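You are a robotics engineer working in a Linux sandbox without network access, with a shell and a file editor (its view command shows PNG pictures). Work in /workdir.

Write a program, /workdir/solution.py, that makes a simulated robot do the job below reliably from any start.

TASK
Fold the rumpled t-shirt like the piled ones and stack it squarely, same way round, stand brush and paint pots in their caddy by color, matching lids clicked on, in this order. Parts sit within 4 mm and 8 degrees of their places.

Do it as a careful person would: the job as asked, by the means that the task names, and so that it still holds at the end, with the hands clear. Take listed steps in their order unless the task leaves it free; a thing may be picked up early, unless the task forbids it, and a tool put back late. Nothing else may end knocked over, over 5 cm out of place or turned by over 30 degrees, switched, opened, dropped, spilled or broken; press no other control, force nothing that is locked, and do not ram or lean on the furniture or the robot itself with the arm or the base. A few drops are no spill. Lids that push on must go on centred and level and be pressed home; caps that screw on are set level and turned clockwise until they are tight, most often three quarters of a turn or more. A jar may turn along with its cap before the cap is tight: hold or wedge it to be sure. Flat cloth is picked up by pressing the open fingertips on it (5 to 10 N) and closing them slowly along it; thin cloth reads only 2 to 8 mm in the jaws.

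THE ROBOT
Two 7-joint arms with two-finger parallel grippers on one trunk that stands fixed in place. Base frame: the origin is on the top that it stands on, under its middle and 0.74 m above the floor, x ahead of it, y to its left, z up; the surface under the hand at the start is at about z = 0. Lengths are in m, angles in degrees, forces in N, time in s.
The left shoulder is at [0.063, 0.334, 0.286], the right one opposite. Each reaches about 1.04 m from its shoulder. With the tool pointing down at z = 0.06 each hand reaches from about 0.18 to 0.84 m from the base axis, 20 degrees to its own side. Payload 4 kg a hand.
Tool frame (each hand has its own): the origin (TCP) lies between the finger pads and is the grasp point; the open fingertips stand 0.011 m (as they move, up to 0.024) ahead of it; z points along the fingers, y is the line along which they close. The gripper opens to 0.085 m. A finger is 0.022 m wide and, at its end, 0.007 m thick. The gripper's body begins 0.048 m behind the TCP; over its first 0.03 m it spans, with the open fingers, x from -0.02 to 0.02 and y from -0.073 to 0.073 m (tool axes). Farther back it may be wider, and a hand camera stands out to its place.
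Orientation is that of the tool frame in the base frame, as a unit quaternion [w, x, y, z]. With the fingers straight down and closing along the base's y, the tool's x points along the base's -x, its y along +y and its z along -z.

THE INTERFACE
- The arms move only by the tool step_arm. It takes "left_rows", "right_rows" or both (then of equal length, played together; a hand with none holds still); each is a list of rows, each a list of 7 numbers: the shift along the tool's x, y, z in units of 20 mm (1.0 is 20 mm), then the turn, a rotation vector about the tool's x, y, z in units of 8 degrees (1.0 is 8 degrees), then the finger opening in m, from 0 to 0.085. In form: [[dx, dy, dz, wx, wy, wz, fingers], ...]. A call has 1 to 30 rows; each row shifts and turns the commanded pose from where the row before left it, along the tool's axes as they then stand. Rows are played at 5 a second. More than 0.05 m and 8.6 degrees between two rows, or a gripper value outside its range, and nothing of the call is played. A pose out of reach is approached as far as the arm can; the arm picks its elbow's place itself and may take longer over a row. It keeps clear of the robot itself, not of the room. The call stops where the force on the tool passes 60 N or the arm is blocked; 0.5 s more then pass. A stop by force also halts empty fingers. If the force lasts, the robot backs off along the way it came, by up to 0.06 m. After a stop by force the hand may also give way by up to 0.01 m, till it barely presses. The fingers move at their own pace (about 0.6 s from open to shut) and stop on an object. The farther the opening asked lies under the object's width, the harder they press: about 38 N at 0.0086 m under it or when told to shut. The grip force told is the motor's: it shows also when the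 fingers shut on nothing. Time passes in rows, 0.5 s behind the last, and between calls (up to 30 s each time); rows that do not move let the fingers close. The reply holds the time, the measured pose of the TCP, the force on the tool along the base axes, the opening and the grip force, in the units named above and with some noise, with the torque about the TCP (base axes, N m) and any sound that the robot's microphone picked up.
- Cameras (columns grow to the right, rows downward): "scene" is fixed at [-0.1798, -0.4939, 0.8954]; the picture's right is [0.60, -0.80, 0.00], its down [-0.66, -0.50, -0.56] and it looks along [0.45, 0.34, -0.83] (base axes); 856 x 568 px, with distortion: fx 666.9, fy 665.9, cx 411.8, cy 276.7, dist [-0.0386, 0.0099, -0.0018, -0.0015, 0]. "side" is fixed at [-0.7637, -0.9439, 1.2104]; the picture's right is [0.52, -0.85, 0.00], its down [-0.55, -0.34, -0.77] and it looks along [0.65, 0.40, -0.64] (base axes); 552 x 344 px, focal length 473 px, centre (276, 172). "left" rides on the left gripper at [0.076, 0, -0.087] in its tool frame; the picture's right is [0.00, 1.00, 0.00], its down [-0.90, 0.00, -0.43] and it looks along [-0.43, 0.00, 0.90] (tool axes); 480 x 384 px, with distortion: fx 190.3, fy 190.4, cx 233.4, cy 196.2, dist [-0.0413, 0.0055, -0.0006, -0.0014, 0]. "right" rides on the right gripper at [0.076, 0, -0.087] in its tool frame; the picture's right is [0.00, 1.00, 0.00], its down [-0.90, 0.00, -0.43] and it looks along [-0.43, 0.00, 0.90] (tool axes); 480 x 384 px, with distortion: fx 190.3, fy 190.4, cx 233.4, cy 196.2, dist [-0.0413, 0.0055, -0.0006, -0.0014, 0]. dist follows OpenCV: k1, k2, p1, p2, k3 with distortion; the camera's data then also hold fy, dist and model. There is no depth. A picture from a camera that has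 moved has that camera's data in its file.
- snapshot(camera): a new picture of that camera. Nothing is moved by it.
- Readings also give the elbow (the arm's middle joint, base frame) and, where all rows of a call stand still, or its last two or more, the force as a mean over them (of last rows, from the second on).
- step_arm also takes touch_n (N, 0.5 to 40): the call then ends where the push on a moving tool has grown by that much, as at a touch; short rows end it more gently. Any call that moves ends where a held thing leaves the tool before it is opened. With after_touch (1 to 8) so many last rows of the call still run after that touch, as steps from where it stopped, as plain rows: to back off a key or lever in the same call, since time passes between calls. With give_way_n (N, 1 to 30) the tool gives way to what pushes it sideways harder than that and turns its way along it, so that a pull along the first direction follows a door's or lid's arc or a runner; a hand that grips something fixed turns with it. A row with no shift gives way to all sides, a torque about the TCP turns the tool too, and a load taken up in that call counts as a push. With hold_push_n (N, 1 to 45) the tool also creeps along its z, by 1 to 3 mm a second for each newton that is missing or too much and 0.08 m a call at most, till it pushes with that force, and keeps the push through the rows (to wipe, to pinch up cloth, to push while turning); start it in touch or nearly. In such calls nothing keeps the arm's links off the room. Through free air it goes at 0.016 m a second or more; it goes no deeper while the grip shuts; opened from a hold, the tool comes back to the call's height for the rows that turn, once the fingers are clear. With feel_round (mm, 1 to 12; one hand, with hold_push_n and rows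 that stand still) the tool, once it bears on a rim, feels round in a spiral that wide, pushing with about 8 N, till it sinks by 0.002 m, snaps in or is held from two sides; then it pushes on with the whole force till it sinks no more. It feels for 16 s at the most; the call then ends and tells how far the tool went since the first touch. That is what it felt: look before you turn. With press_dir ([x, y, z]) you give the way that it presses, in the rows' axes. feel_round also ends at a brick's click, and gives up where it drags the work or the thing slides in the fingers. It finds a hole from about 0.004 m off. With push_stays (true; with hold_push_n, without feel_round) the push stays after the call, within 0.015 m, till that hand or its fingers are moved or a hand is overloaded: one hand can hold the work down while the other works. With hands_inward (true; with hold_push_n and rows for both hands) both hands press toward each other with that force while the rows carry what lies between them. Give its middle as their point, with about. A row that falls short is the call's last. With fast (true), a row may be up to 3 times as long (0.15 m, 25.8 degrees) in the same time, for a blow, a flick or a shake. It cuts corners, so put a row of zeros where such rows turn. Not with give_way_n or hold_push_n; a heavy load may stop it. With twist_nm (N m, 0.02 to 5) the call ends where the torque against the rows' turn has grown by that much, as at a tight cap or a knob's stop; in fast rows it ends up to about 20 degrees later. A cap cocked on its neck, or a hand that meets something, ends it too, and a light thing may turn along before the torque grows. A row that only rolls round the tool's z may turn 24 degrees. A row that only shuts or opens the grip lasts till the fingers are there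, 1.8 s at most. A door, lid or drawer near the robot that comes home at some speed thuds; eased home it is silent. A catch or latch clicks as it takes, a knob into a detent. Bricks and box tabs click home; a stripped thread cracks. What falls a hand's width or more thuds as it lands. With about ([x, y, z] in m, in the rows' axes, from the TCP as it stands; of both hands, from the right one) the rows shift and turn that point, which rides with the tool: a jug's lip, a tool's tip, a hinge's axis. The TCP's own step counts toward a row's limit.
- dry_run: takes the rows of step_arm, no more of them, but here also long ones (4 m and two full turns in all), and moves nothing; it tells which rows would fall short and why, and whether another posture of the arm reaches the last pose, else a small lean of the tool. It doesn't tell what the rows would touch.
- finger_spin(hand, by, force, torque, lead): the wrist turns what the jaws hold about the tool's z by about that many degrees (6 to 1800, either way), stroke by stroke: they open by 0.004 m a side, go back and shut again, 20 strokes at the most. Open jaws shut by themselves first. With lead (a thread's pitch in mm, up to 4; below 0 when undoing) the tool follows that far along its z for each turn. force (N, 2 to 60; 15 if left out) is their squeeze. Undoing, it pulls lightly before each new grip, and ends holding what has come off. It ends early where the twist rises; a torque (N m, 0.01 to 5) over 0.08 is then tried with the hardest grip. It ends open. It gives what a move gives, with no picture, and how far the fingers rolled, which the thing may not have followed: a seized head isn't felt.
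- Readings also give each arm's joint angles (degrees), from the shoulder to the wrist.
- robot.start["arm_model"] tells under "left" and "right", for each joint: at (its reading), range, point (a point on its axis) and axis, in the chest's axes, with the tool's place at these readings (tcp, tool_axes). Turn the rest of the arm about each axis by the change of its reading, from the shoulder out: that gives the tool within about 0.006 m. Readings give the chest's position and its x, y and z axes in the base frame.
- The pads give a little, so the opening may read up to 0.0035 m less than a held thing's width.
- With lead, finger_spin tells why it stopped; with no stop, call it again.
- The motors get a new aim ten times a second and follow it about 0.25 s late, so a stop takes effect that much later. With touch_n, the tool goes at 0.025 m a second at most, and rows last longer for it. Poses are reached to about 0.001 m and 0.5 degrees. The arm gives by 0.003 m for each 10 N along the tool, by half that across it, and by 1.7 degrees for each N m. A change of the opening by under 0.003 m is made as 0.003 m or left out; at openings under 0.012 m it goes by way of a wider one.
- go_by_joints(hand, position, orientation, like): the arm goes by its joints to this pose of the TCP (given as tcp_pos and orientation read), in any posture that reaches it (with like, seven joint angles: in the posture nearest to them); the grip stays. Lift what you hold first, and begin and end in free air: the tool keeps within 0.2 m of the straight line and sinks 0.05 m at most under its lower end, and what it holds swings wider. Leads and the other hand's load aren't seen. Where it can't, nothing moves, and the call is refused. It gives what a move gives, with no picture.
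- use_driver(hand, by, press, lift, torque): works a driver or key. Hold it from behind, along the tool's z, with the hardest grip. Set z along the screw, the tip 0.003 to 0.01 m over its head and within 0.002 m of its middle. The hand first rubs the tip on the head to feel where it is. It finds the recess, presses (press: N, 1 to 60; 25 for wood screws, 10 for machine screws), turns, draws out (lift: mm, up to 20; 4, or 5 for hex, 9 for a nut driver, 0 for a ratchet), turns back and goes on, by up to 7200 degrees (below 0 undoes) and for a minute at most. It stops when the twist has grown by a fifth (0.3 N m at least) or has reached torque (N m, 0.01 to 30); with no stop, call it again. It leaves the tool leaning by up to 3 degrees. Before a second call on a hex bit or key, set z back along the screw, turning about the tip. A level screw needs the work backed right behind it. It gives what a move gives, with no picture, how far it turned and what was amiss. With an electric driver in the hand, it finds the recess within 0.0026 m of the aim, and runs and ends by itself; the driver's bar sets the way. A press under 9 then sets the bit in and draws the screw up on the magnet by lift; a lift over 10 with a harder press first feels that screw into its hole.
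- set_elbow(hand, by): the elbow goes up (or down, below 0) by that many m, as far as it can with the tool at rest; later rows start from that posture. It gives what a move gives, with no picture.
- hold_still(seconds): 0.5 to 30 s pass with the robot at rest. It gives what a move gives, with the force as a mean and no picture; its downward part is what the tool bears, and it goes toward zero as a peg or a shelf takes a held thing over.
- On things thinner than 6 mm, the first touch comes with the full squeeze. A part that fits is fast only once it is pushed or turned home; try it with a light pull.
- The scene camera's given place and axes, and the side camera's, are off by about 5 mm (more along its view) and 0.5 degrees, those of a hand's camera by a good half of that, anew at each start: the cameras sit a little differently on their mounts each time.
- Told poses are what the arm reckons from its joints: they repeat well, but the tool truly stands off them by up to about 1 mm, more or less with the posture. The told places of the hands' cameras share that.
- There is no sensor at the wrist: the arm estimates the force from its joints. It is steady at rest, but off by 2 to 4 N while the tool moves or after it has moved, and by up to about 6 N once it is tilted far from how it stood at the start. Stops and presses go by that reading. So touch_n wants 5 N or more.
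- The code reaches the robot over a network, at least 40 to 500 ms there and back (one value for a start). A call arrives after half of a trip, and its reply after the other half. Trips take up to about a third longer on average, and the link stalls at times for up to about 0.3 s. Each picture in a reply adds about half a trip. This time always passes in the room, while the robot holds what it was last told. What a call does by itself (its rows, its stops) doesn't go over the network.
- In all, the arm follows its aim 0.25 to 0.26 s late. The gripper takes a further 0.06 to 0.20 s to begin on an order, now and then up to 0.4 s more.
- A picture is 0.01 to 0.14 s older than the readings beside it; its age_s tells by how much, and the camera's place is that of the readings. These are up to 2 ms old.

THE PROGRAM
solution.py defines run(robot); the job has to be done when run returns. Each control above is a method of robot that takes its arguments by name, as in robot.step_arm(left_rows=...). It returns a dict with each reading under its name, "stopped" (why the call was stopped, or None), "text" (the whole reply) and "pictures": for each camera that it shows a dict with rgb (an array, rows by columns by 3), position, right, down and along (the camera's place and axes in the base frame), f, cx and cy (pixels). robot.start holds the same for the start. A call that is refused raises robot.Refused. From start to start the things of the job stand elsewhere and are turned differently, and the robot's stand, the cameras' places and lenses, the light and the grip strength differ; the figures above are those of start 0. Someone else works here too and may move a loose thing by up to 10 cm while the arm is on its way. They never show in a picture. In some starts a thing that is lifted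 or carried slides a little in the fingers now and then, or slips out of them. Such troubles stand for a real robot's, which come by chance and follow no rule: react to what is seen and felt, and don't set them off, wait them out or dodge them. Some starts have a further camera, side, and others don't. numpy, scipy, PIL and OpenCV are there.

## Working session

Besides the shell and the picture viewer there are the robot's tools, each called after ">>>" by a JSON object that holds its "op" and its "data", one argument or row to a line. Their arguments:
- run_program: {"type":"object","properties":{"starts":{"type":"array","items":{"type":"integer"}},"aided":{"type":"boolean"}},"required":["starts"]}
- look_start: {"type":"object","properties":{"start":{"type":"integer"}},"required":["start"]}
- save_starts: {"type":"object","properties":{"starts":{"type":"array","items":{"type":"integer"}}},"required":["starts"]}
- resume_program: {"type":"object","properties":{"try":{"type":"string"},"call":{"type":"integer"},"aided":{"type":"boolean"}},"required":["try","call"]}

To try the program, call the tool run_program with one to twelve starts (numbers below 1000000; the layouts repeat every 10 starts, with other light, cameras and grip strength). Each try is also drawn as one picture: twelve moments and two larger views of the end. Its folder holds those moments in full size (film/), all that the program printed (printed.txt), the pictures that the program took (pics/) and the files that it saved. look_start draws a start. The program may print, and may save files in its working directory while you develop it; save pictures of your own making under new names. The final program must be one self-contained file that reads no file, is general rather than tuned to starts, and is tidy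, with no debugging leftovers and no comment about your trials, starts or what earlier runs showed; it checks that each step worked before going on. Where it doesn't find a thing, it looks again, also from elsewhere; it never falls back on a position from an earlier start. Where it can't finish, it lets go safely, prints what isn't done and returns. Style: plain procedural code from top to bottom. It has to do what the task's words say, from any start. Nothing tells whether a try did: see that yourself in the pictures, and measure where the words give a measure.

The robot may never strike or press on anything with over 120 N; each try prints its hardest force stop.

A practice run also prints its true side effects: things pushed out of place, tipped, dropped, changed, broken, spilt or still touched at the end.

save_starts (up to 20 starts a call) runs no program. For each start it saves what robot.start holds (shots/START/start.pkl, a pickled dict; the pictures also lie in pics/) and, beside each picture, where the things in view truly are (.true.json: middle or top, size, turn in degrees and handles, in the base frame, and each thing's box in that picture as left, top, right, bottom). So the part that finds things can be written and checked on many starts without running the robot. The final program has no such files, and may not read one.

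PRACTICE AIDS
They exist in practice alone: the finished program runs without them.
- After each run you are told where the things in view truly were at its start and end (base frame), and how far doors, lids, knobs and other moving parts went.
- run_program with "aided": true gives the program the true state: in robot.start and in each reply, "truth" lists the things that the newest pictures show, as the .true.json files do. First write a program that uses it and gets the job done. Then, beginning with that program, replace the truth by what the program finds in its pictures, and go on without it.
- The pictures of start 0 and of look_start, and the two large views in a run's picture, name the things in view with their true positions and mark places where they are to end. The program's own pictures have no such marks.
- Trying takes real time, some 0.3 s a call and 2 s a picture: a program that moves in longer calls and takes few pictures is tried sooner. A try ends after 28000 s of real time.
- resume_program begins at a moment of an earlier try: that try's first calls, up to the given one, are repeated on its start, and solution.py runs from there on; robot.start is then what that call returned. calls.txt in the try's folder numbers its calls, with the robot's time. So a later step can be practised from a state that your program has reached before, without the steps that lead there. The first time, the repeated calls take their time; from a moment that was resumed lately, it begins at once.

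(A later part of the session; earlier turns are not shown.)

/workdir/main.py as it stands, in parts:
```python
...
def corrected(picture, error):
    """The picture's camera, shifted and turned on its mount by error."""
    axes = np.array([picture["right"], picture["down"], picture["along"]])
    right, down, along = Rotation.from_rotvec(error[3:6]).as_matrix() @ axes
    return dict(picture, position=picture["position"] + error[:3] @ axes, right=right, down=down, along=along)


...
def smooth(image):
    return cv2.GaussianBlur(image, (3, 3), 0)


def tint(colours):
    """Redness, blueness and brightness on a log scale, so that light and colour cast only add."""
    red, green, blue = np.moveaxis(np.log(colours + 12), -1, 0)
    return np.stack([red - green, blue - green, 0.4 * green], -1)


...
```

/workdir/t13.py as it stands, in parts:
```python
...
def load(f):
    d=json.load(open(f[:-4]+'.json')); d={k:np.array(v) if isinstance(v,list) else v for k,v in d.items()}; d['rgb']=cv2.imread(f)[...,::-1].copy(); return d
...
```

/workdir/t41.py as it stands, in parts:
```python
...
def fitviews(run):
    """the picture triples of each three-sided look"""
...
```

```bash
cd /workdir; cat src/a_core.py; cat src/z_run.py
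```

```text
"""Fold the t-shirt onto its pile, stand the brush and the paint pots in their caddy, click the lids on.

Lengths are in m and angles in degrees, in the base frame. A hand's pose is the array
[x, y, z, yaw, lean x, lean y, opening]; the lean is the way the fingers point off the vertical.
"""
import itertools
import re

import cv2
import numpy as np
from scipy import ndimage
from scipy.optimize import least_squares
from scipy.spatial.transform import Rotation

HANDS = ("left", "right")
SHOULDER = {"left": np.array([0.063, 0.334, 0.286]), "right": np.array([0.063, -0.334, 0.286])}
WRIST_TO_TCP = 0.31
WRIST_NEAREST, WRIST_FARTHEST = 0.25, 0.68
CAMERA_ASIDE = 0.076
CAMERA_ABOVE = 0.087
OPEN = 0.085

# The robot, its last readings, and what has been found out so far.
job = {}


# ---------------------------------------------------------------- geometry

def toward(angle):
    """Unit vector along a heading."""
    return np.stack([np.cos(np.radians(angle)), np.sin(np.radians(angle))], -1)


def heading(vector):
    return np.degrees(np.arctan2(vector[1], vector[0]))


def length(vector):
    return np.linalg.norm(vector, axis=-1)


def wrap(angle, middle=0.0, period=360.0):
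    """The equal angle that lies nearest to middle."""
    return (angle - middle + period / 2) % period - period / 2 + middle


def turned(points, angle):
    """Points of the plane, turned about the origin."""
    return np.asarray(points) @ np.array([toward(angle), toward(angle + 90)])


def at_height(points, z):
    points = np.asarray(points, float)[..., :2]
    return np.concatenate([points, np.full(points.shape[:-1] + (1,), z)], -1)


# ---------------------------------------------------------------- moving

def tool_axes(pose):
    lean = Rotation.from_rotvec([pose[5], -pose[4], 0], degrees=True)
    return (lean * Rotation.from_euler("z", pose[3], degrees=True)).as_matrix() * [-1, 1, -1]


def bearing(hand, point):
    """Heading from the arm's base to a point. The wrist can take yaws of 10 to 350 degrees more."""
    return wrap(heading(point[:2] - SHOULDER[hand][:2]), -45 if hand == "left" else 45)


def pose_of(hand):
    place = np.array(job["readings"][hand + "_tcp_pos"])
    axes = Rotation.from_quat(np.roll(job["readings"][hand + "_orientation"], -1)).as_matrix()
    lean = toward(heading(axes[:, 2])) * np.degrees(np.arctan2(length(axes[:2, 2]), -axes[2, 2]))
    upright = Rotation.from_rotvec([-lean[1], lean[0], 0], degrees=True).as_matrix() @ axes
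    roll = job["readings"][hand + "_joint angles"][6] * (1 if hand == "right" else -1)
    yaw = wrap(heading(-upright[:, 0]), bearing(hand, place) + 180 + roll)
    return np.array([*place, yaw, *lean, job["opening"][hand]])


def way(at=(), z=np.nan, yaw=np.nan, lean=(np.nan, np.nan), opening=np.nan):
    """A pose to go to; what is left out stays as it is."""
    pose = np.array([np.nan, np.nan, z, yaw, *lean, opening])
    pose[:len(at)] = at
    return pose


def note(reply):
    job["readings"].update(reply)
    job["sounds"] += [line for line in reply["text"].splitlines() if line.startswith("heard")]
    return reply


def row_between(old, new, opening):
    axes = tool_axes(old)
    spin = Rotation.from_matrix(axes.T @ tool_axes(new)).as_rotvec(degrees=True)
    return np.r_[(new - old)[:3] @ axes / 0.02, spin / 8, opening].tolist()


def play(*stages, stride=0.04, **options):
    """Go through stages ({hand: pose}) in straight lines. Tells whether the last one was reached.

    Close to the robot's body a long row may fall short, which ends the call; the rest then goes in shorter rows.
    """
    hands = [hand for hand in HANDS if any(hand in stage for stage in stages)]
    poses = {hand: pose_of(hand) for hand in hands}
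    rows, filled, stage_of_row = {hand: [] for hand in hands}, [], []
    for stage in stages:
        goals = {hand: np.where(np.isnan(stage.get(hand, pose)), pose, stage.get(hand, pose))
                 for hand, pose in poses.items()}
        shift = max(length((goals[hand] - poses[hand])[:3]) for hand in hands)
        turn = max(length((goals[hand] - poses[hand])[3:6]) for hand in hands)
        count = int(np.ceil(max(shift / stage.get("stride", stride), turn / 8, 1e-3)))
        for hand in hands:
            track = np.linspace(poses[hand], goals[hand], count + 1)
            rows[hand] += [row_between(old, new, goals[hand][6]) for old, new in zip(track, track[1:])]
        stage_of_row += [len(filled)] * count
        filled.append({**stage, **goals})
        poses = goals
    for first in range(0, len(stage_of_row), 30):
        part = {hand + "_rows": rows[hand][first:first + 30] for hand in hands}
        reply = note(job["robot"].step_arm(**part, **options))
        short = re.search(r"out of reach.*?row (\d+)", reply["text"])
        reached = stage_of_row[:first + (int(short[1]) if short else 30)][-1]
        job["opening"].update({hand: filled[reached][hand][6] for hand in hands})
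        if reply["stopped"]:
            return False
        if short and stride > 0.01:
            return play(*filled[reached:], stride=stride / 2, **options)
        if short:
            break
    return all(length((pose_of(hand) - poses[hand])[:3]) < 0.015 for hand in hands)


def move(hand, *ways, **options):
    return play(*[{hand: pose} for pose in ways], **options)


def go_by_joints(hand, pose, like):
    """Go to a pose in the posture that is most like the given joint angles, or else by rows."""
    orientation = np.roll(Rotation.from_matrix(tool_axes(pose)).as_quat(), 1)
    try:
        note(job["robot"].go_by_joints(hand=hand, position=pose[:3].tolist(), orientation=orientation.tolist(),
                                       like=[float(angle) for angle in like]))
    except job["robot"].Refused:
        move(hand, pose)


def push(hand, force, seconds, **options):
    """Press straight down with a force."""
    rows = [[0, 0, 0, 0, 0, 0, job["opening"][hand]]] * round(5 * seconds)
    down = (-tool_axes(pose_of(hand))[2]).tolist()
    note(job["robot"].step_arm(**{hand + "_rows": rows}, hold_push_n=force, press_dir=down, **options))


def opening_of(hand):
    return job["readings"][hand + "_opening"]


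def tip_ahead(opening):
    """How far the fingertips stand ahead of the TCP."""
    return np.interp(opening, [0.012, 0.025, 0.04, 0.055, 0.07, 0.085],
                     [0.0243, 0.0242, 0.0227, 0.0203, 0.0165, 0.0112])


def reach_lean(hand, point, along=None):
    """The least lean that brings the wrist within its shoulder's reach; along limits it to one heading."""
    out = np.asarray(point[:2]) - SHOULDER[hand][:2]
    inward = heading(-out if length(out) < 0.4 else out)
    line = toward(inward if along is None else wrap(along, inward, 180))
    for angle in range(0, 40):
        slant = toward(angle) * WRIST_TO_TCP
        reach = length(np.r_[out - line * slant[1], point[2] + slant[0] - SHOULDER[hand][2]])
        if WRIST_NEAREST < reach < WRIST_FARTHEST:
            break
    return line * angle


def raise_elbow(hand):
    """Bring a leaning elbow upright, where it is clear of the wall and of the other arm."""
    for _ in range(2):
        if abs(job["readings"][hand + "_joint angles"][2]) > 25:
            note(job["robot"].set_elbow(hand=hand, by=0.2))


# ---------------------------------------------------------------- pictures

def corrected(picture, error):
    """The picture's camera, shifted and turned on its mount by error."""
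    axes = np.array([picture["right"], picture["down"], picture["along"]])
    right, down, along = Rotation.from_rotvec(error[3:6]).as_matrix() @ axes
    return dict(picture, position=picture["position"] + error[:3] @ axes, right=right, down=down, along=along)


def look(hand):
    picture = job["robot"].snapshot(camera=hand)["pictures"][hand]
    return corrected(picture, job["mount"][hand])


def project(picture, points):
    """Pixel places of points; those behind or far beside the camera fall outside the picture."""
    offset = np.asarray(points) - picture["position"]
    depth = np.maximum(offset @ picture["along"], 1e-3)
    x, y = np.clip(offset @ picture["right"] / depth, -3, 3), np.clip(offset @ picture["down"] / depth, -3, 3)
    k1, k2, p1, p2, k3 = picture["dist"]
    r2 = x * x + y * y
    gain = 1 + r2 * (k1 + r2 * (k2 + r2 * k3))
    return np.stack([picture["f"] * (x * gain + 2 * p1 * x * y + p2 * (r2 + 2 * x * x)) + picture["cx"],
                     picture["fy"] * (y * gain + p1 * (r2 + 2 * y * y) + 2 * p2 * x * y) + picture["cy"]], -1)


def first_finger_row(picture):
    return int(picture["cy"] + 0.17 * picture["fy"])


def sample(picture, points, past_fingers=False):
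    """Colours at a 2-D array of points; NaN outside the picture and where the fingers may hide them."""
    pixels = project(picture, points).astype(np.float32)
    image = picture["rgb"].astype(np.float32)
    if not past_fingers:
        image[first_finger_row(picture):] = np.nan
    colours = cv2.remap(image, pixels[..., 0], pixels[..., 1], cv2.INTER_CUBIC, borderValue=(np.nan,) * 3)
    return np.maximum(colours, 0)


def grid(middle, half, pitch, angle=0.0):
    """A square of points round middle; its first index runs along the heading angle."""
    steps = np.arange(-round(half / pitch), round(half / pitch) + 1) * pitch
    return np.asarray(middle)[:2] + turned(np.stack(np.meshgrid(steps, steps, indexing="ij"), -1), angle)


def smooth(image):
    return cv2.GaussianBlur(image, (3, 3), 0)


def tint(colours):
    """Redness, blueness and brightness on a log scale, so that light and colour cast only add."""
    red, green, blue = np.moveaxis(np.log(colours + 12), -1, 0)
    return np.stack([red - green, blue - green, 0.4 * green], -1)


def view_pose(hand, target, z, yaw, slant=0.15):
    """The pose at height z whose camera looks down on target, by slant toward the fingers."""
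    place = at_height(target[:2] + toward(yaw) * (CAMERA_ASIDE - slant * (z + CAMERA_ABOVE)), z)
    return way(place, yaw=yaw, lean=reach_lean(hand, place))


def distance_to_line(points, start, end):
    span = end - start
    share = np.clip((points - start) @ span / max(span @ span, 1e-9), 0, 1)
    return length(points - start - np.multiply.outer(share, span))


# ---------------------------------------------------------------- the whole job

def clear_hands():
    """Set down what the hands still hold, let go of it and lift them clear."""
    full = [hand for hand in HANDS if opening_of(hand) > job["opening"][hand] + 0.001]
    if full:
        play({hand: way(z=LAID_HEIGHT) for hand in full}, stride=0.005, touch_n=6)
        play({hand: way(opening=min(opening_of(hand) + 0.02, OPEN)) for hand in full})
    play({hand: way(z=max(pose_of(hand)[2], 0.2)) for hand in HANDS})


def run(robot):
    job.update({"robot": robot, "readings": dict(robot.start), "sounds": [],
                "opening": dict.fromkeys(HANDS, OPEN), "mount": dict.fromkeys(HANDS, np.zeros(6)),
                "wall": None, "caddy": None, "labels": None, "seated": [], "last seen": {}, "taken": set()})
    steps = [("fold the shirt and stack it", fold_shirt),
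             ("stand the brush and the pots in the caddy", fill_caddy),
             ("click the lids on", close_pots)]
    while steps:
        try:
            steps[0][1]()
        except (RuntimeError, robot.Refused) as trouble:
            print(f"Stopped: {trouble}. Not done: {'; '.join(name for name, _ in steps)}.")
            break
        steps.pop(0)
    clear_hands()
```

```bash
cd /workdir; cp -r src src_old9; sed -n '/^def turn_over/,/^def take/p' src_old8/d_paint_do.py; sed -n '/^def aside_of/,/^def /p;/^def spot/,/^def /p;/^def find_wall/,/^def /p' src/b*.py; grep -n "raise_elbow" src/*.py; cat t41.py; cat t34.py; cat zoolib.py; cat calib.py
```

```text
def turn_over():
    """Bring the held lid to the free place and give it two quarter turns there. Returns where to look for it."""
    place, width = free_place(), job["gripped width"]
    yaw = bearing(PAINT_HAND, place) + 270

    def slanted(lean, z, corner):
        """The pose that has the lid's middle at height z, and just inside one corner of the finger pads."""
        pose = way(yaw=yaw, lean=lean * toward(yaw))
        pose[:3] = at_height(place, z) - tool_axes(pose) @ [0.008 * corner, 0, tip_ahead(width) - 0.003]
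        return pose

    flat, on_edge = HEIGHT["lid"] / 2, RADIUS["lid"]
    move(PAINT_HAND, way(z=CLOSE_VIEW), slanted(0, 0.11, 0), slanted(0, flat + 0.012, 0), stride=0.025)
    for corner, first_lean, before, after in ((-1, 0, flat, on_edge), (1, 40, on_edge, flat)):
        if holding():
            lower(0.018)
            move(PAINT_HAND, way(opening=width + 0.008))
            move(PAINT_HAND, *[slanted(lean, before, corner) for lean in range(first_lean, -51, -10)])
            move(PAINT_HAND, way(opening=0))
        if holding():
            move(PAINT_HAND, slanted(-50, 0.045, corner), slanted(40, 0.045, corner), slanted(40, after + 0.01, corner))
    if holding():
        lower(0.018)
    let_go()
    move(PAINT_HAND, way(lean=(0, 0)))
    return at_height(place, HEIGHT["lid"])


def take(kind, number):
def spot(aside, back):
    """A place on the table, so far to the right of the free part's middle and back from the wall."""
    distance, ahead = job["wall"]
    return turned((distance - back, -WORK_MIDDLE - aside), ahead)


def aside_of(place):
def aside_of(place):
    return (place - spot(0, 0)) @ toward(job["wall"][1] - 90)


def yaw_near(hand, point, wanted):
def find_wall():
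    for place, yaw in (((0.38, 0.0), 135), ((0.36, 0.08), 90), ((0.42, 0.04), 45)):
        move("left", way(place, z=0.33, yaw=yaw))
        job["wall"] = wall_in(look("left"))
        if job["wall"] is not None:
            return
    raise RuntimeError("the table's far edge is not to be seen")


def park(hand):
src/a_core.py:177:def raise_elbow(hand):
src/b2_shirt_do.py:53:        raise_elbow(hand)
from calib import *
import re
np.set_printoptions(precision=3,suppress=True,linewidth=200)
def fitviews(run):
    """the picture triples of each three-sided look"""
    fs=calibrate(run); out=[]
    z=[json.load(open(f[:-4]+'.json'))['position'][2] for f in fs]
    i=0
    while i<len(fs)-2:
        if all(abs(z[i+k]-0.237)<0.007 for k in range(3)): out.append(fs[i:i+3]); i+=3
        else: i+=1
    return out
if __name__=='__main__':
    rows=[]
    for run,k,kind,number in (('runs/062_start0',0,'brush',3),('runs/062_start12',0,'brush',3),('runs/062_start12',3,'brush',3),('runs/062_start9',0,'brush',3),('runs/062_start9',-1,'lid',0)):
        V=fitviews(run); print(run,len(V),V[k],job['caddy']); ims=[]
        for f in V[k]:
            p=corrected(load(f),job['mount']['right']); L=likeness_in(p,kind,number)
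            for im in (p['rgb'],np.dstack([(L[...,0]+1)*127,(L[...,1]+1)*127,0*L[...,0]]).astype(np.uint8)): ims.append(cv2.resize(im[60:240,130:340],None,fx=1.5,fy=1.5))
        rows.append(np.hstack(ims))
    cv2.imwrite('v/z.png',np.vstack(rows)[...,::-1])
from zoolib import *
from main import *
np.set_printoptions(precision=2,suppress=True,linewidth=200)
part=int(sys.argv[1])
for i in range(part,len(Z),2):
    z=Z[i]; job.update(z['job']); c=np.array(z['truth']['centre']); kind,number=z['kind'],z['number']
    around=job['caddy'][0]+turned([0,-0.05],job['caddy'][1])
    def uniq(P):
        U=[]
        for p in P:
            if all(length(p-u)>0.02 for u in U): U.append(p)
        return U
    P=uniq(patches_in(z['pics'][0],around,kind,number))
    P2=uniq(patches_in(z['pics'][1],c,kind,number))
    d=lambda L:[int(1000*length(p[:2]-c[:2])) for p in L]
    tt=z['truth']['tilt']; tt=min(tt,180-tt) if kind=='lid' else tt
    out=[]
    for p in P2:
        if length(p[:2]-c[:2])<0.1:
            r=lie_in(z['pics'][1:],p,kind,number)
            out.append('%s:%s'%(d([p]),'None' if r is None else '%s tilt %d/%d'%(((r[0]-c)*1000).round(),np.degrees(np.arccos(r[1][2])),tt)))
    print('%2d'%i,kind,number,'wide',d(P),'close',d(P2),*out)
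import pickle,glob,sys,cv2,numpy as np
sys.path.insert(0,'/workdir')
Z=[]
for f in sorted(glob.glob('/workdir/runs/060_*/zoo.pkl')+glob.glob('/workdir/zoo_extra/*.pkl')):
    for z in pickle.load(open(f,'rb')): z['run']=f.split('/')[-2]; Z.append(z)
W=pickle.load(open('/workdir/woods.pkl','rb'))
for z in Z: z['job'].setdefault('woods',W.get(z['run']))
"""dev: replay the calibration of a run offline"""
from t13 import *
import main,glob
def calibrate(run):
    fs=sorted(glob.glob(run+'/pics/*right.png'))
    ps=[f for f in fs[1:14] if abs(json.load(open(f[:-4]+'.json'))['position'][2]-0.247)<0.006][:3]
    job.update(labels=None,mount={'right':np.zeros(6)})
    p=load(ps[2]); job['caddy'],_=caddy_in(p,p['position'][:2],None)
    it=iter(ps*3); pv,fc=main.paint_view,main.find_caddy
    main.paint_view=lambda *a: corrected(load(next(it)),job['mount']['right']); main.find_caddy=lambda:1
    main.calibrate_camera(); main.paint_view,main.find_caddy=pv,fc
    return fs
```

```bash
cd /workdir; ls runs | grep -E '^06[12]'; for s in 0 12 9; do echo == $s; grep -E '^(DROPPED|TRUTH|SEE_FROM|SET_RIGHT|GRIP|TURN_OVER)' runs/062_start$s/log.txt | cut -c1-260 | head -40; done
```

```text
061_start0
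061_start1
061_start2
061_start3
061_start4
061_start5
061_start6
061_start7
062_start0
062_start1
062_start10
062_start12
062_start2
062_start3
062_start4
062_start8
062_start9
== 0
TRUTH brush 3 ('caddy', array([-0.001, -0.22 ]), 'at', [0.272, -0.527, 0.042], 'tilt', 0)
GRIP 0.0180 [ 0.2728 -0.5284  0.0803] -> True
DROPPED brush 3 0.51
SEE_FROM_THREE_SIDES brush 3 [ 0.3324 -0.5147  0.078 ] -> ([ 0.3563 -0.5148  0.0152], [-0.8441 -0.4792 -0.2408])
TRUTH brush 3 ('caddy', array([ 0.046, -0.153]), 'at', [0.353, -0.514, 0.014], 'tilt', 91)
GRIP 0.0720 [  0.3538  -0.5105   0.0635 299.5829  -0.       0.       0.072 ] -> False
SET_RIGHT brush 3 [ 0.3563 -0.5148  0.0152] [-0.8441 -0.4792 -0.2408] -> [ 0.3563 -0.5148  0.0152]
SEE_FROM_THREE_SIDES brush 3 [ 0.3344 -0.5147  0.078 ] -> ([ 0.3561 -0.5148  0.0158], [-0.8426 -0.4783 -0.2475])
TRUTH brush 3 ('caddy', array([ 0.046, -0.153]), 'at', [0.353, -0.514, 0.014], 'tilt', 91)
GRIP 0.0720 [  0.3536  -0.5104   0.0597 299.579   -0.       0.       0.072 ] -> False
SET_RIGHT brush 3 [ 0.3561 -0.5148  0.0158] [-0.8426 -0.4783 -0.2475] -> [ 0.3561 -0.5148  0.0158]
SEE_FROM_THREE_SIDES brush 3 [ 0.3343 -0.5148  0.078 ] -> ([ 0.3559 -0.5146  0.0162], [-0.84   -0.483  -0.2473])
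TRUTH brush 3 ('caddy', array([ 0.046, -0.154]), 'at', [0.353, -0.514, 0.014], 'tilt', 91)
GRIP 0.0720 [  0.3535  -0.5103   0.0601 299.897   -0.       0.       0.072 ] -> False
SET_RIGHT brush 3 [ 0.3559 -0.5146  0.0162] [-0.84   -0.483  -0.2473] -> [ 0.3559 -0.5146  0.0162]
SEE_FROM_THREE_SIDES brush 3 [ 0.3346 -0.5147  0.078 ] -> ([ 0.3561 -0.5141  0.0155], [-0.8303 -0.4994 -0.2474])
TRUTH brush 3 ('caddy', array([ 0.047, -0.154]), 'at', [0.353, -0.514, 0.014], 'tilt', 91)
GRIP 0.0720 [  0.3535  -0.5098   0.0597 301.0262  -0.       0.       0.072 ] -> False
SET_RIGHT brush 3 [ 0.3561 -0.5141  0.0155] [-0.8303 -0.4994 -0.2474] -> [ 0.3561 -0.5141  0.0155]
SEE_FROM_THREE_SIDES brush 3 [ 0.3339 -0.5148  0.078 ] -> ([ 0.3559 -0.5143  0.0154], [-0.8294 -0.504  -0.2411])
TRUTH brush 3 ('caddy', array([ 0.046, -0.153]), 'at', [0.353, -0.514, 0.014], 'tilt', 91)
GRIP 0.0720 [  0.3533  -0.51     0.0602 301.2853  -0.       0.       0.072 ] -> False
SET_RIGHT brush 3 [ 0.3559 -0.5143  0.0154] [-0.8294 -0.504  -0.2411] -> [ 0.3559 -0.5143  0.0154]
SEE_FROM_THREE_SIDES brush 3 [ 0.3343 -0.5143  0.078 ] -> ([ 0.3564 -0.5145  0.0156], [-0.8352 -0.4943 -0.2412])
TRUTH brush 3 ('caddy', array([ 0.046, -0.153]), 'at', [0.353, -0.514, 0.014], 'tilt', 91)
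GRIP 0.0720 [  0.3539  -0.5102   0.0597 300.6183  -0.       0.       0.072 ] -> False
SET_RIGHT brush 3 [ 0.3564 -0.5145  0.0156] [-0.8352 -0.4943 -0.2412] -> [ 0.3564 -0.5145  0.0156]
SEE_FROM_THREE_SIDES brush 3 [ 0.3343 -0.5146  0.078 ] -> ([ 0.3561 -0.5143  0.0151], [-0.8242 -0.5119 -0.2421])
TRUTH brush 3 ('caddy', array([ 0.047, -0.153]), 'at', [0.353, -0.514, 0.014], 'tilt', 91)
GRIP 0.0720 [  0.3535  -0.5101   0.06   301.8434  -0.       0.       0.072 ] -> False
SET_RIGHT brush 3 [ 0.3561 -0.5143  0.0151] [-0.8242 -0.5119 -0.2421] -> [ 0.3561 -0.5143  0.0151]
SEE_FROM_THREE_SIDES brush 3 [ 0.3344 -0.5145  0.078 ] -> ([ 0.3562 -0.5149  0.0153], [-0.837  -0.4879 -0.2477])
TRUTH brush 3 ('caddy', array([ 0.047, -0.153]), 'at', [0.353, -0.514, 0.014], 'tilt', 91)
GRIP 0.0720 [  0.3537  -0.5106   0.0604 300.2358  -0.       0.       0.072 ] -> False
SET_RIGHT brush 3 [ 0.3562 -0.5149  0.0153] [-0.837  -0.4879 -0.2477] -> [ 0.3562 -0.5149  0.0153]
SEE_FROM_THREE_SIDES brush 3 [ 0.3341 -0.5145  0.078 ] -> ([ 0.3558 -0.5143  0.0165], [-0.8281 -0.505  -0.2435])
TRUTH brush 3 ('caddy', array([ 0.046, -0.153]), 'at', [0.353, -0.514, 0.014], 'tilt', 91)
GRIP 0.0720 [  0.3532  -0.51     0.0596 301.3765  -0.       0.       0.072 ] -> False
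SET_RIGHT brush 3 [ 0.3558 -0.5143  0.0165] [-0.8281 -0.505  -0.2435] -> [ 0.3558 -0.5143  0.0165]
== 12
TRUTH brush 3 ('caddy', array([ 0.001, -0.22 ]), 'at', [0.202, -0.598, 0.042], 'tilt', 0)
GRIP 0.0180 [ 0.2014 -0.5978  0.0803] -> True
DROPPED brush 3 0.57
SEE_FROM_THREE_SIDES brush 3 [ 0.3264 -0.4779  0.078 ] -> ([ 0.3213 -0.4678  0.0209], [ 0.4465 -0.8676 -0.2187])
TRUTH brush 3 ('caddy', array([ 0.029, -0.054]), 'at', [0.339, -0.5, 0.015], 'tilt', 91)
GRIP 0.0720 [ 0.3168 -0.4701  0.0447 27.2311 -0.      0.      0.072 ] -> False
SET_RIGHT brush 3 [ 0.3213 -0.4678  0.0209] [ 0.4465 -0.8676 -0.2187] -> [ 0.3213 -0.4678  0.0209]
SEE_FROM_THREE_SIDES brush 3 [ 0.3267 -0.4773  0.078 ] -> ([ 0.322  -0.4673  0.0206], [ 0.4327 -0.8723 -0.2278])
TRUTH brush 3 ('caddy', array([ 0.002, -0.046]), 'at', [0.34, -0.5, 0.014], 'tilt', 91)
GRIP 0.0720 [ 0.3175 -0.4695  0.0448 26.3852 -0.      0.      0.072 ] -> False
SET_RIGHT brush 3 [ 0.322  -0.4673  0.0206] [ 0.4327 -0.8723 -0.2278] -> [ 0.322  -0.4673  0.0206]
SEE_FROM_THREE_SIDES brush 3 [ 0.3222 -0.4817  0.078 ] -> ([ 0.315  -0.4724  0.0209], [ 0.5219 -0.828  -0.205 ])
TRUTH brush 3 ('caddy', array([-0.025, -0.046]), 'at', [0.336, -0.503, 0.015], 'tilt', 91)
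GRIP 0.0720 [ 0.3108 -0.4751  0.0447 32.2244 -0.      0.      0.072 ] -> False
SET_RIGHT brush 3 [ 0.315  -0.4724  0.0209] [ 0.5219 -0.828  -0.205 ] -> [ 0.315  -0.4724  0.0209]
SEE_FROM_THREE_SIDES brush 3 [ 0.3206 -0.4825  0.078 ] -> ([ 0.3123 -0.4743  0.0218], [ 0.594  -0.7731 -0.2223])
TRUTH brush 3 ('caddy', array([-0.056, -0.047]), 'at', [0.335, -0.504, 0.014], 'tilt', 91)
GRIP 0.0720 [ 0.3123 -0.4743  0.0376 37.5341 -0.      0.      0.072 ] -> False
SET_RIGHT brush 3 [ 0.3123 -0.4743  0.0218] [ 0.594  -0.7731 -0.2223] -> [ 0.3123 -0.4743  0.0218]
SEE_FROM_THREE_SIDES brush 3 [ 0.3175 -0.4764  0.078 ] -> ([ 0.3075 -0.469   0.0217], [ 0.6452 -0.729  -0.2286])
TRUTH brush 3 ('caddy', array([-0.085, -0.053]), 'at', [0.332, -0.497, 0.014], 'tilt', 91)
GRIP 0.0720 [ 0.3075 -0.469   0.0375 41.5102 -0.      0.      0.072 ] -> False
SET_RIGHT brush 3 [ 0.3075 -0.469   0.0217] [ 0.6452 -0.729  -0.2286] -> [ 0.3075 -0.469   0.0217]
SEE_FROM_THREE_SIDES brush 3 [ 0.3134 -0.4706  0.078 ] -> ([ 0.3036 -0.4626  0.0213], [ 0.6272 -0.7441 -0.2299])
TRUTH brush 3 ('caddy', array([-0.092, -0.051]), 'at', [0.328, -0.49, 0.014], 'tilt', 91)
GRIP 0.0180 [  0.3003  -0.4587   0.0336 310.1284  -0.       0.       0.018 ] -> True
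SET_RIGHT brush 3 [ 0.3036 -0.4626  0.0213] [ 0.6272 -0.7441 -0.2299] -> [ 0.3949 -0.1469  0.072 ]
== 9
TRUTH brush 3 ('caddy', array([ 0.002, -0.22 ]), 'at', [0.202, -0.598, 0.042], 'tilt', 0)
GRIP 0.0180 [ 0.2013 -0.5972  0.0803] -> True
DROPPED brush 3 0.81
SEE_FROM_THREE_SIDES brush 3 [ 0.396  -0.5089  0.102 ] -> None
TRUTH brush 3 ('caddy', array([ 0.077, -0.02 ]), 'at', [0.396, -0.51, 0.066], 'tilt', 0)
GRIP 0.0180 [ 0.396  -0.5089  0.1043] -> True
TRUTH pot 0 ('caddy', array([ 0.002, -0.091]), 'at', [0.293, -0.506, 0.028], 'tilt', 0)
GRIP 0.0400 [ 0.2932 -0.5049  0.0557] -> True
TRUTH pot 1 ('caddy', array([ 0.074, -0.09 ]), 'at', [0.344, -0.557, 0.028], 'tilt', 0)
GRIP 0.0400 [ 0.344  -0.5558  0.0557] -> True
TRUTH pot 2 ('caddy', array([-0.069, -0.09 ]), 'at', [0.243, -0.455, 0.028], 'tilt', 0)
GRIP 0.0400 [ 0.243  -0.456   0.0566] -> True
TRUTH lid 0 ('caddy', array([ 0.079, -0.157]), 'at', [0.299, -0.607, 0.012], 'tilt', 0)
GRIP 0.0470 [ 0.2992 -0.6065  0.0291] -> True
DROPPED lid 0 0.88
SEE_FROM_THREE_SIDES lid 0 [ 0.2967 -0.4179  0.03  ] -> None
```

```bash
cd /workdir; python3 t41.py
```

```text
runs/062_start0 9 ['runs/062_start0/pics/051_right.png', 'runs/062_start0/pics/054_right.png', 'runs/062_start0/pics/056_right.png'] (array([ 0.429, -0.373]), np.float64(-45.001189584099606))
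runs/062_start12 7 ['runs/062_start12/pics/053_right.png', 'runs/062_start12/pics/055_right.png', 'runs/062_start12/pics/057_right.png'] (array([ 0.357, -0.442]), np.float64(-45.052457049989215))
runs/062_start12 7 ['runs/062_start12/pics/148_right.png', 'runs/062_start12/pics/150_right.png', 'runs/062_start12/pics/152_right.png'] (array([ 0.357, -0.442]), np.float64(-45.052457049989215))
runs/062_start9 2 ['runs/062_start9/pics/053_right.png', 'runs/062_start9/pics/055_right.png', 'runs/062_start9/pics/058_right.png'] (array([ 0.356, -0.441]), np.float64(-44.986809870055474))
runs/062_start9 2 ['runs/062_start9/pics/159_right.png', 'runs/062_start9/pics/161_right.png', 'runs/062_start9/pics/164_right.png'] (array([ 0.356, -0.441]), np.float64(-44.986809870055474))
```

View /workdir/v/z.png

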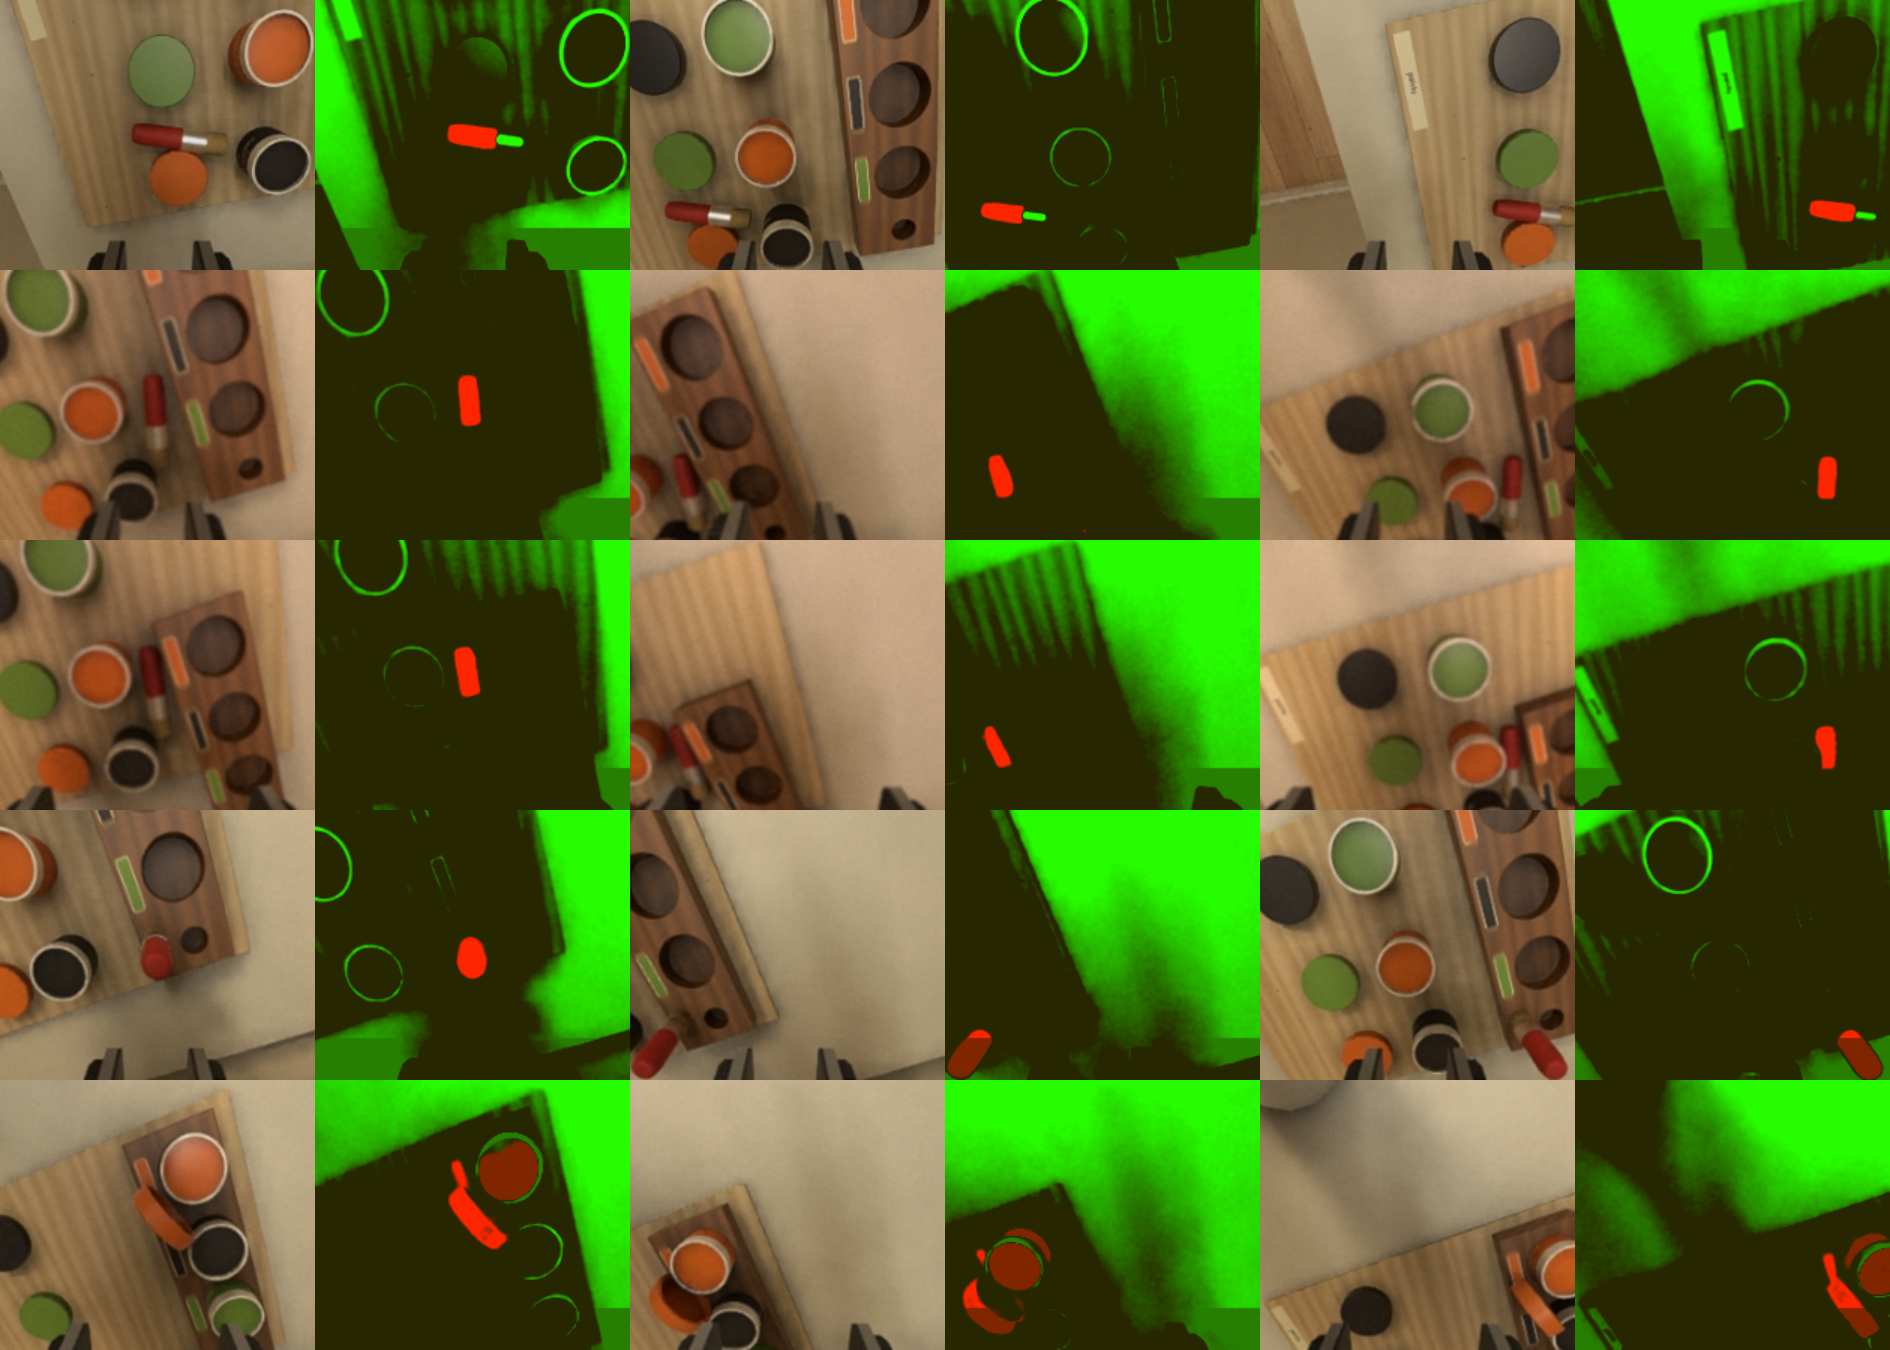

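```bash
cd /workdir; cat > t42.py <<'E'
from t41 import *
rows=[]
import zoolib
def show(pics):
    ims=[]
    for p in pics:
        t=tint(smooth(p['rgb'].astype(np.float32)))
        g=np.clip(8*(t[...,1]-job['woods'][0][1])-0.7,-0.7,1)
        for im in (p['rgb'],np.dstack([(g+1)*127]*3).astype(np.uint8)): ims.append(cv2.resize(im[90:240,130:340],None,fx=1.5,fy=1.5))
    rows.append(np.hstack(ims))
for run,k in (('runs/062_start0',0),('runs/062_start12',0),('runs/062_start12',3),('runs/062_start12',6)):
    V=fitviews(run); print(job['woods']); show([corrected(load(f),job['mount']['right']) for f in V[k]])
for z in zoolib.Z:
    if z['kind']=='brush' and len(rows)<8:
        job.update(z['job']); print(z['run'],z['truth']['tilt'],job['woods']); show(z['pics'][1:4])
cv2.imwrite('v/z.png',np.vstack(rows)[...,::-1])
E
python3 t42.py
```

```text
[array([ 0.188, -0.341,  1.926], dtype=float32), array([ 0.383, -0.487,  1.639], dtype=float32)]
[array([ 0.262, -0.341,  1.822], dtype=float32), array([ 0.456, -0.5  ,  1.6  ], dtype=float32)]
[array([ 0.262, -0.341,  1.822], dtype=float32), array([ 0.456, -0.5  ,  1.6  ], dtype=float32)]
[array([ 0.262, -0.341,  1.822], dtype=float32), array([ 0.456, -0.5  ,  1.6  ], dtype=float32)]
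060_start1 98 [array([ 0.229, -0.365,  1.934], dtype=float32), array([ 0.414, -0.521,  1.68 ], dtype=float32)]
060_start5 44 [array([ 0.227, -0.362,  1.893], dtype=float32), array([ 0.414, -0.536,  1.626], dtype=float32)]
060_start9 0 [array([ 0.195, -0.337,  1.841], dtype=float32), array([ 0.385, -0.49 ,  1.632], dtype=float32)]
```

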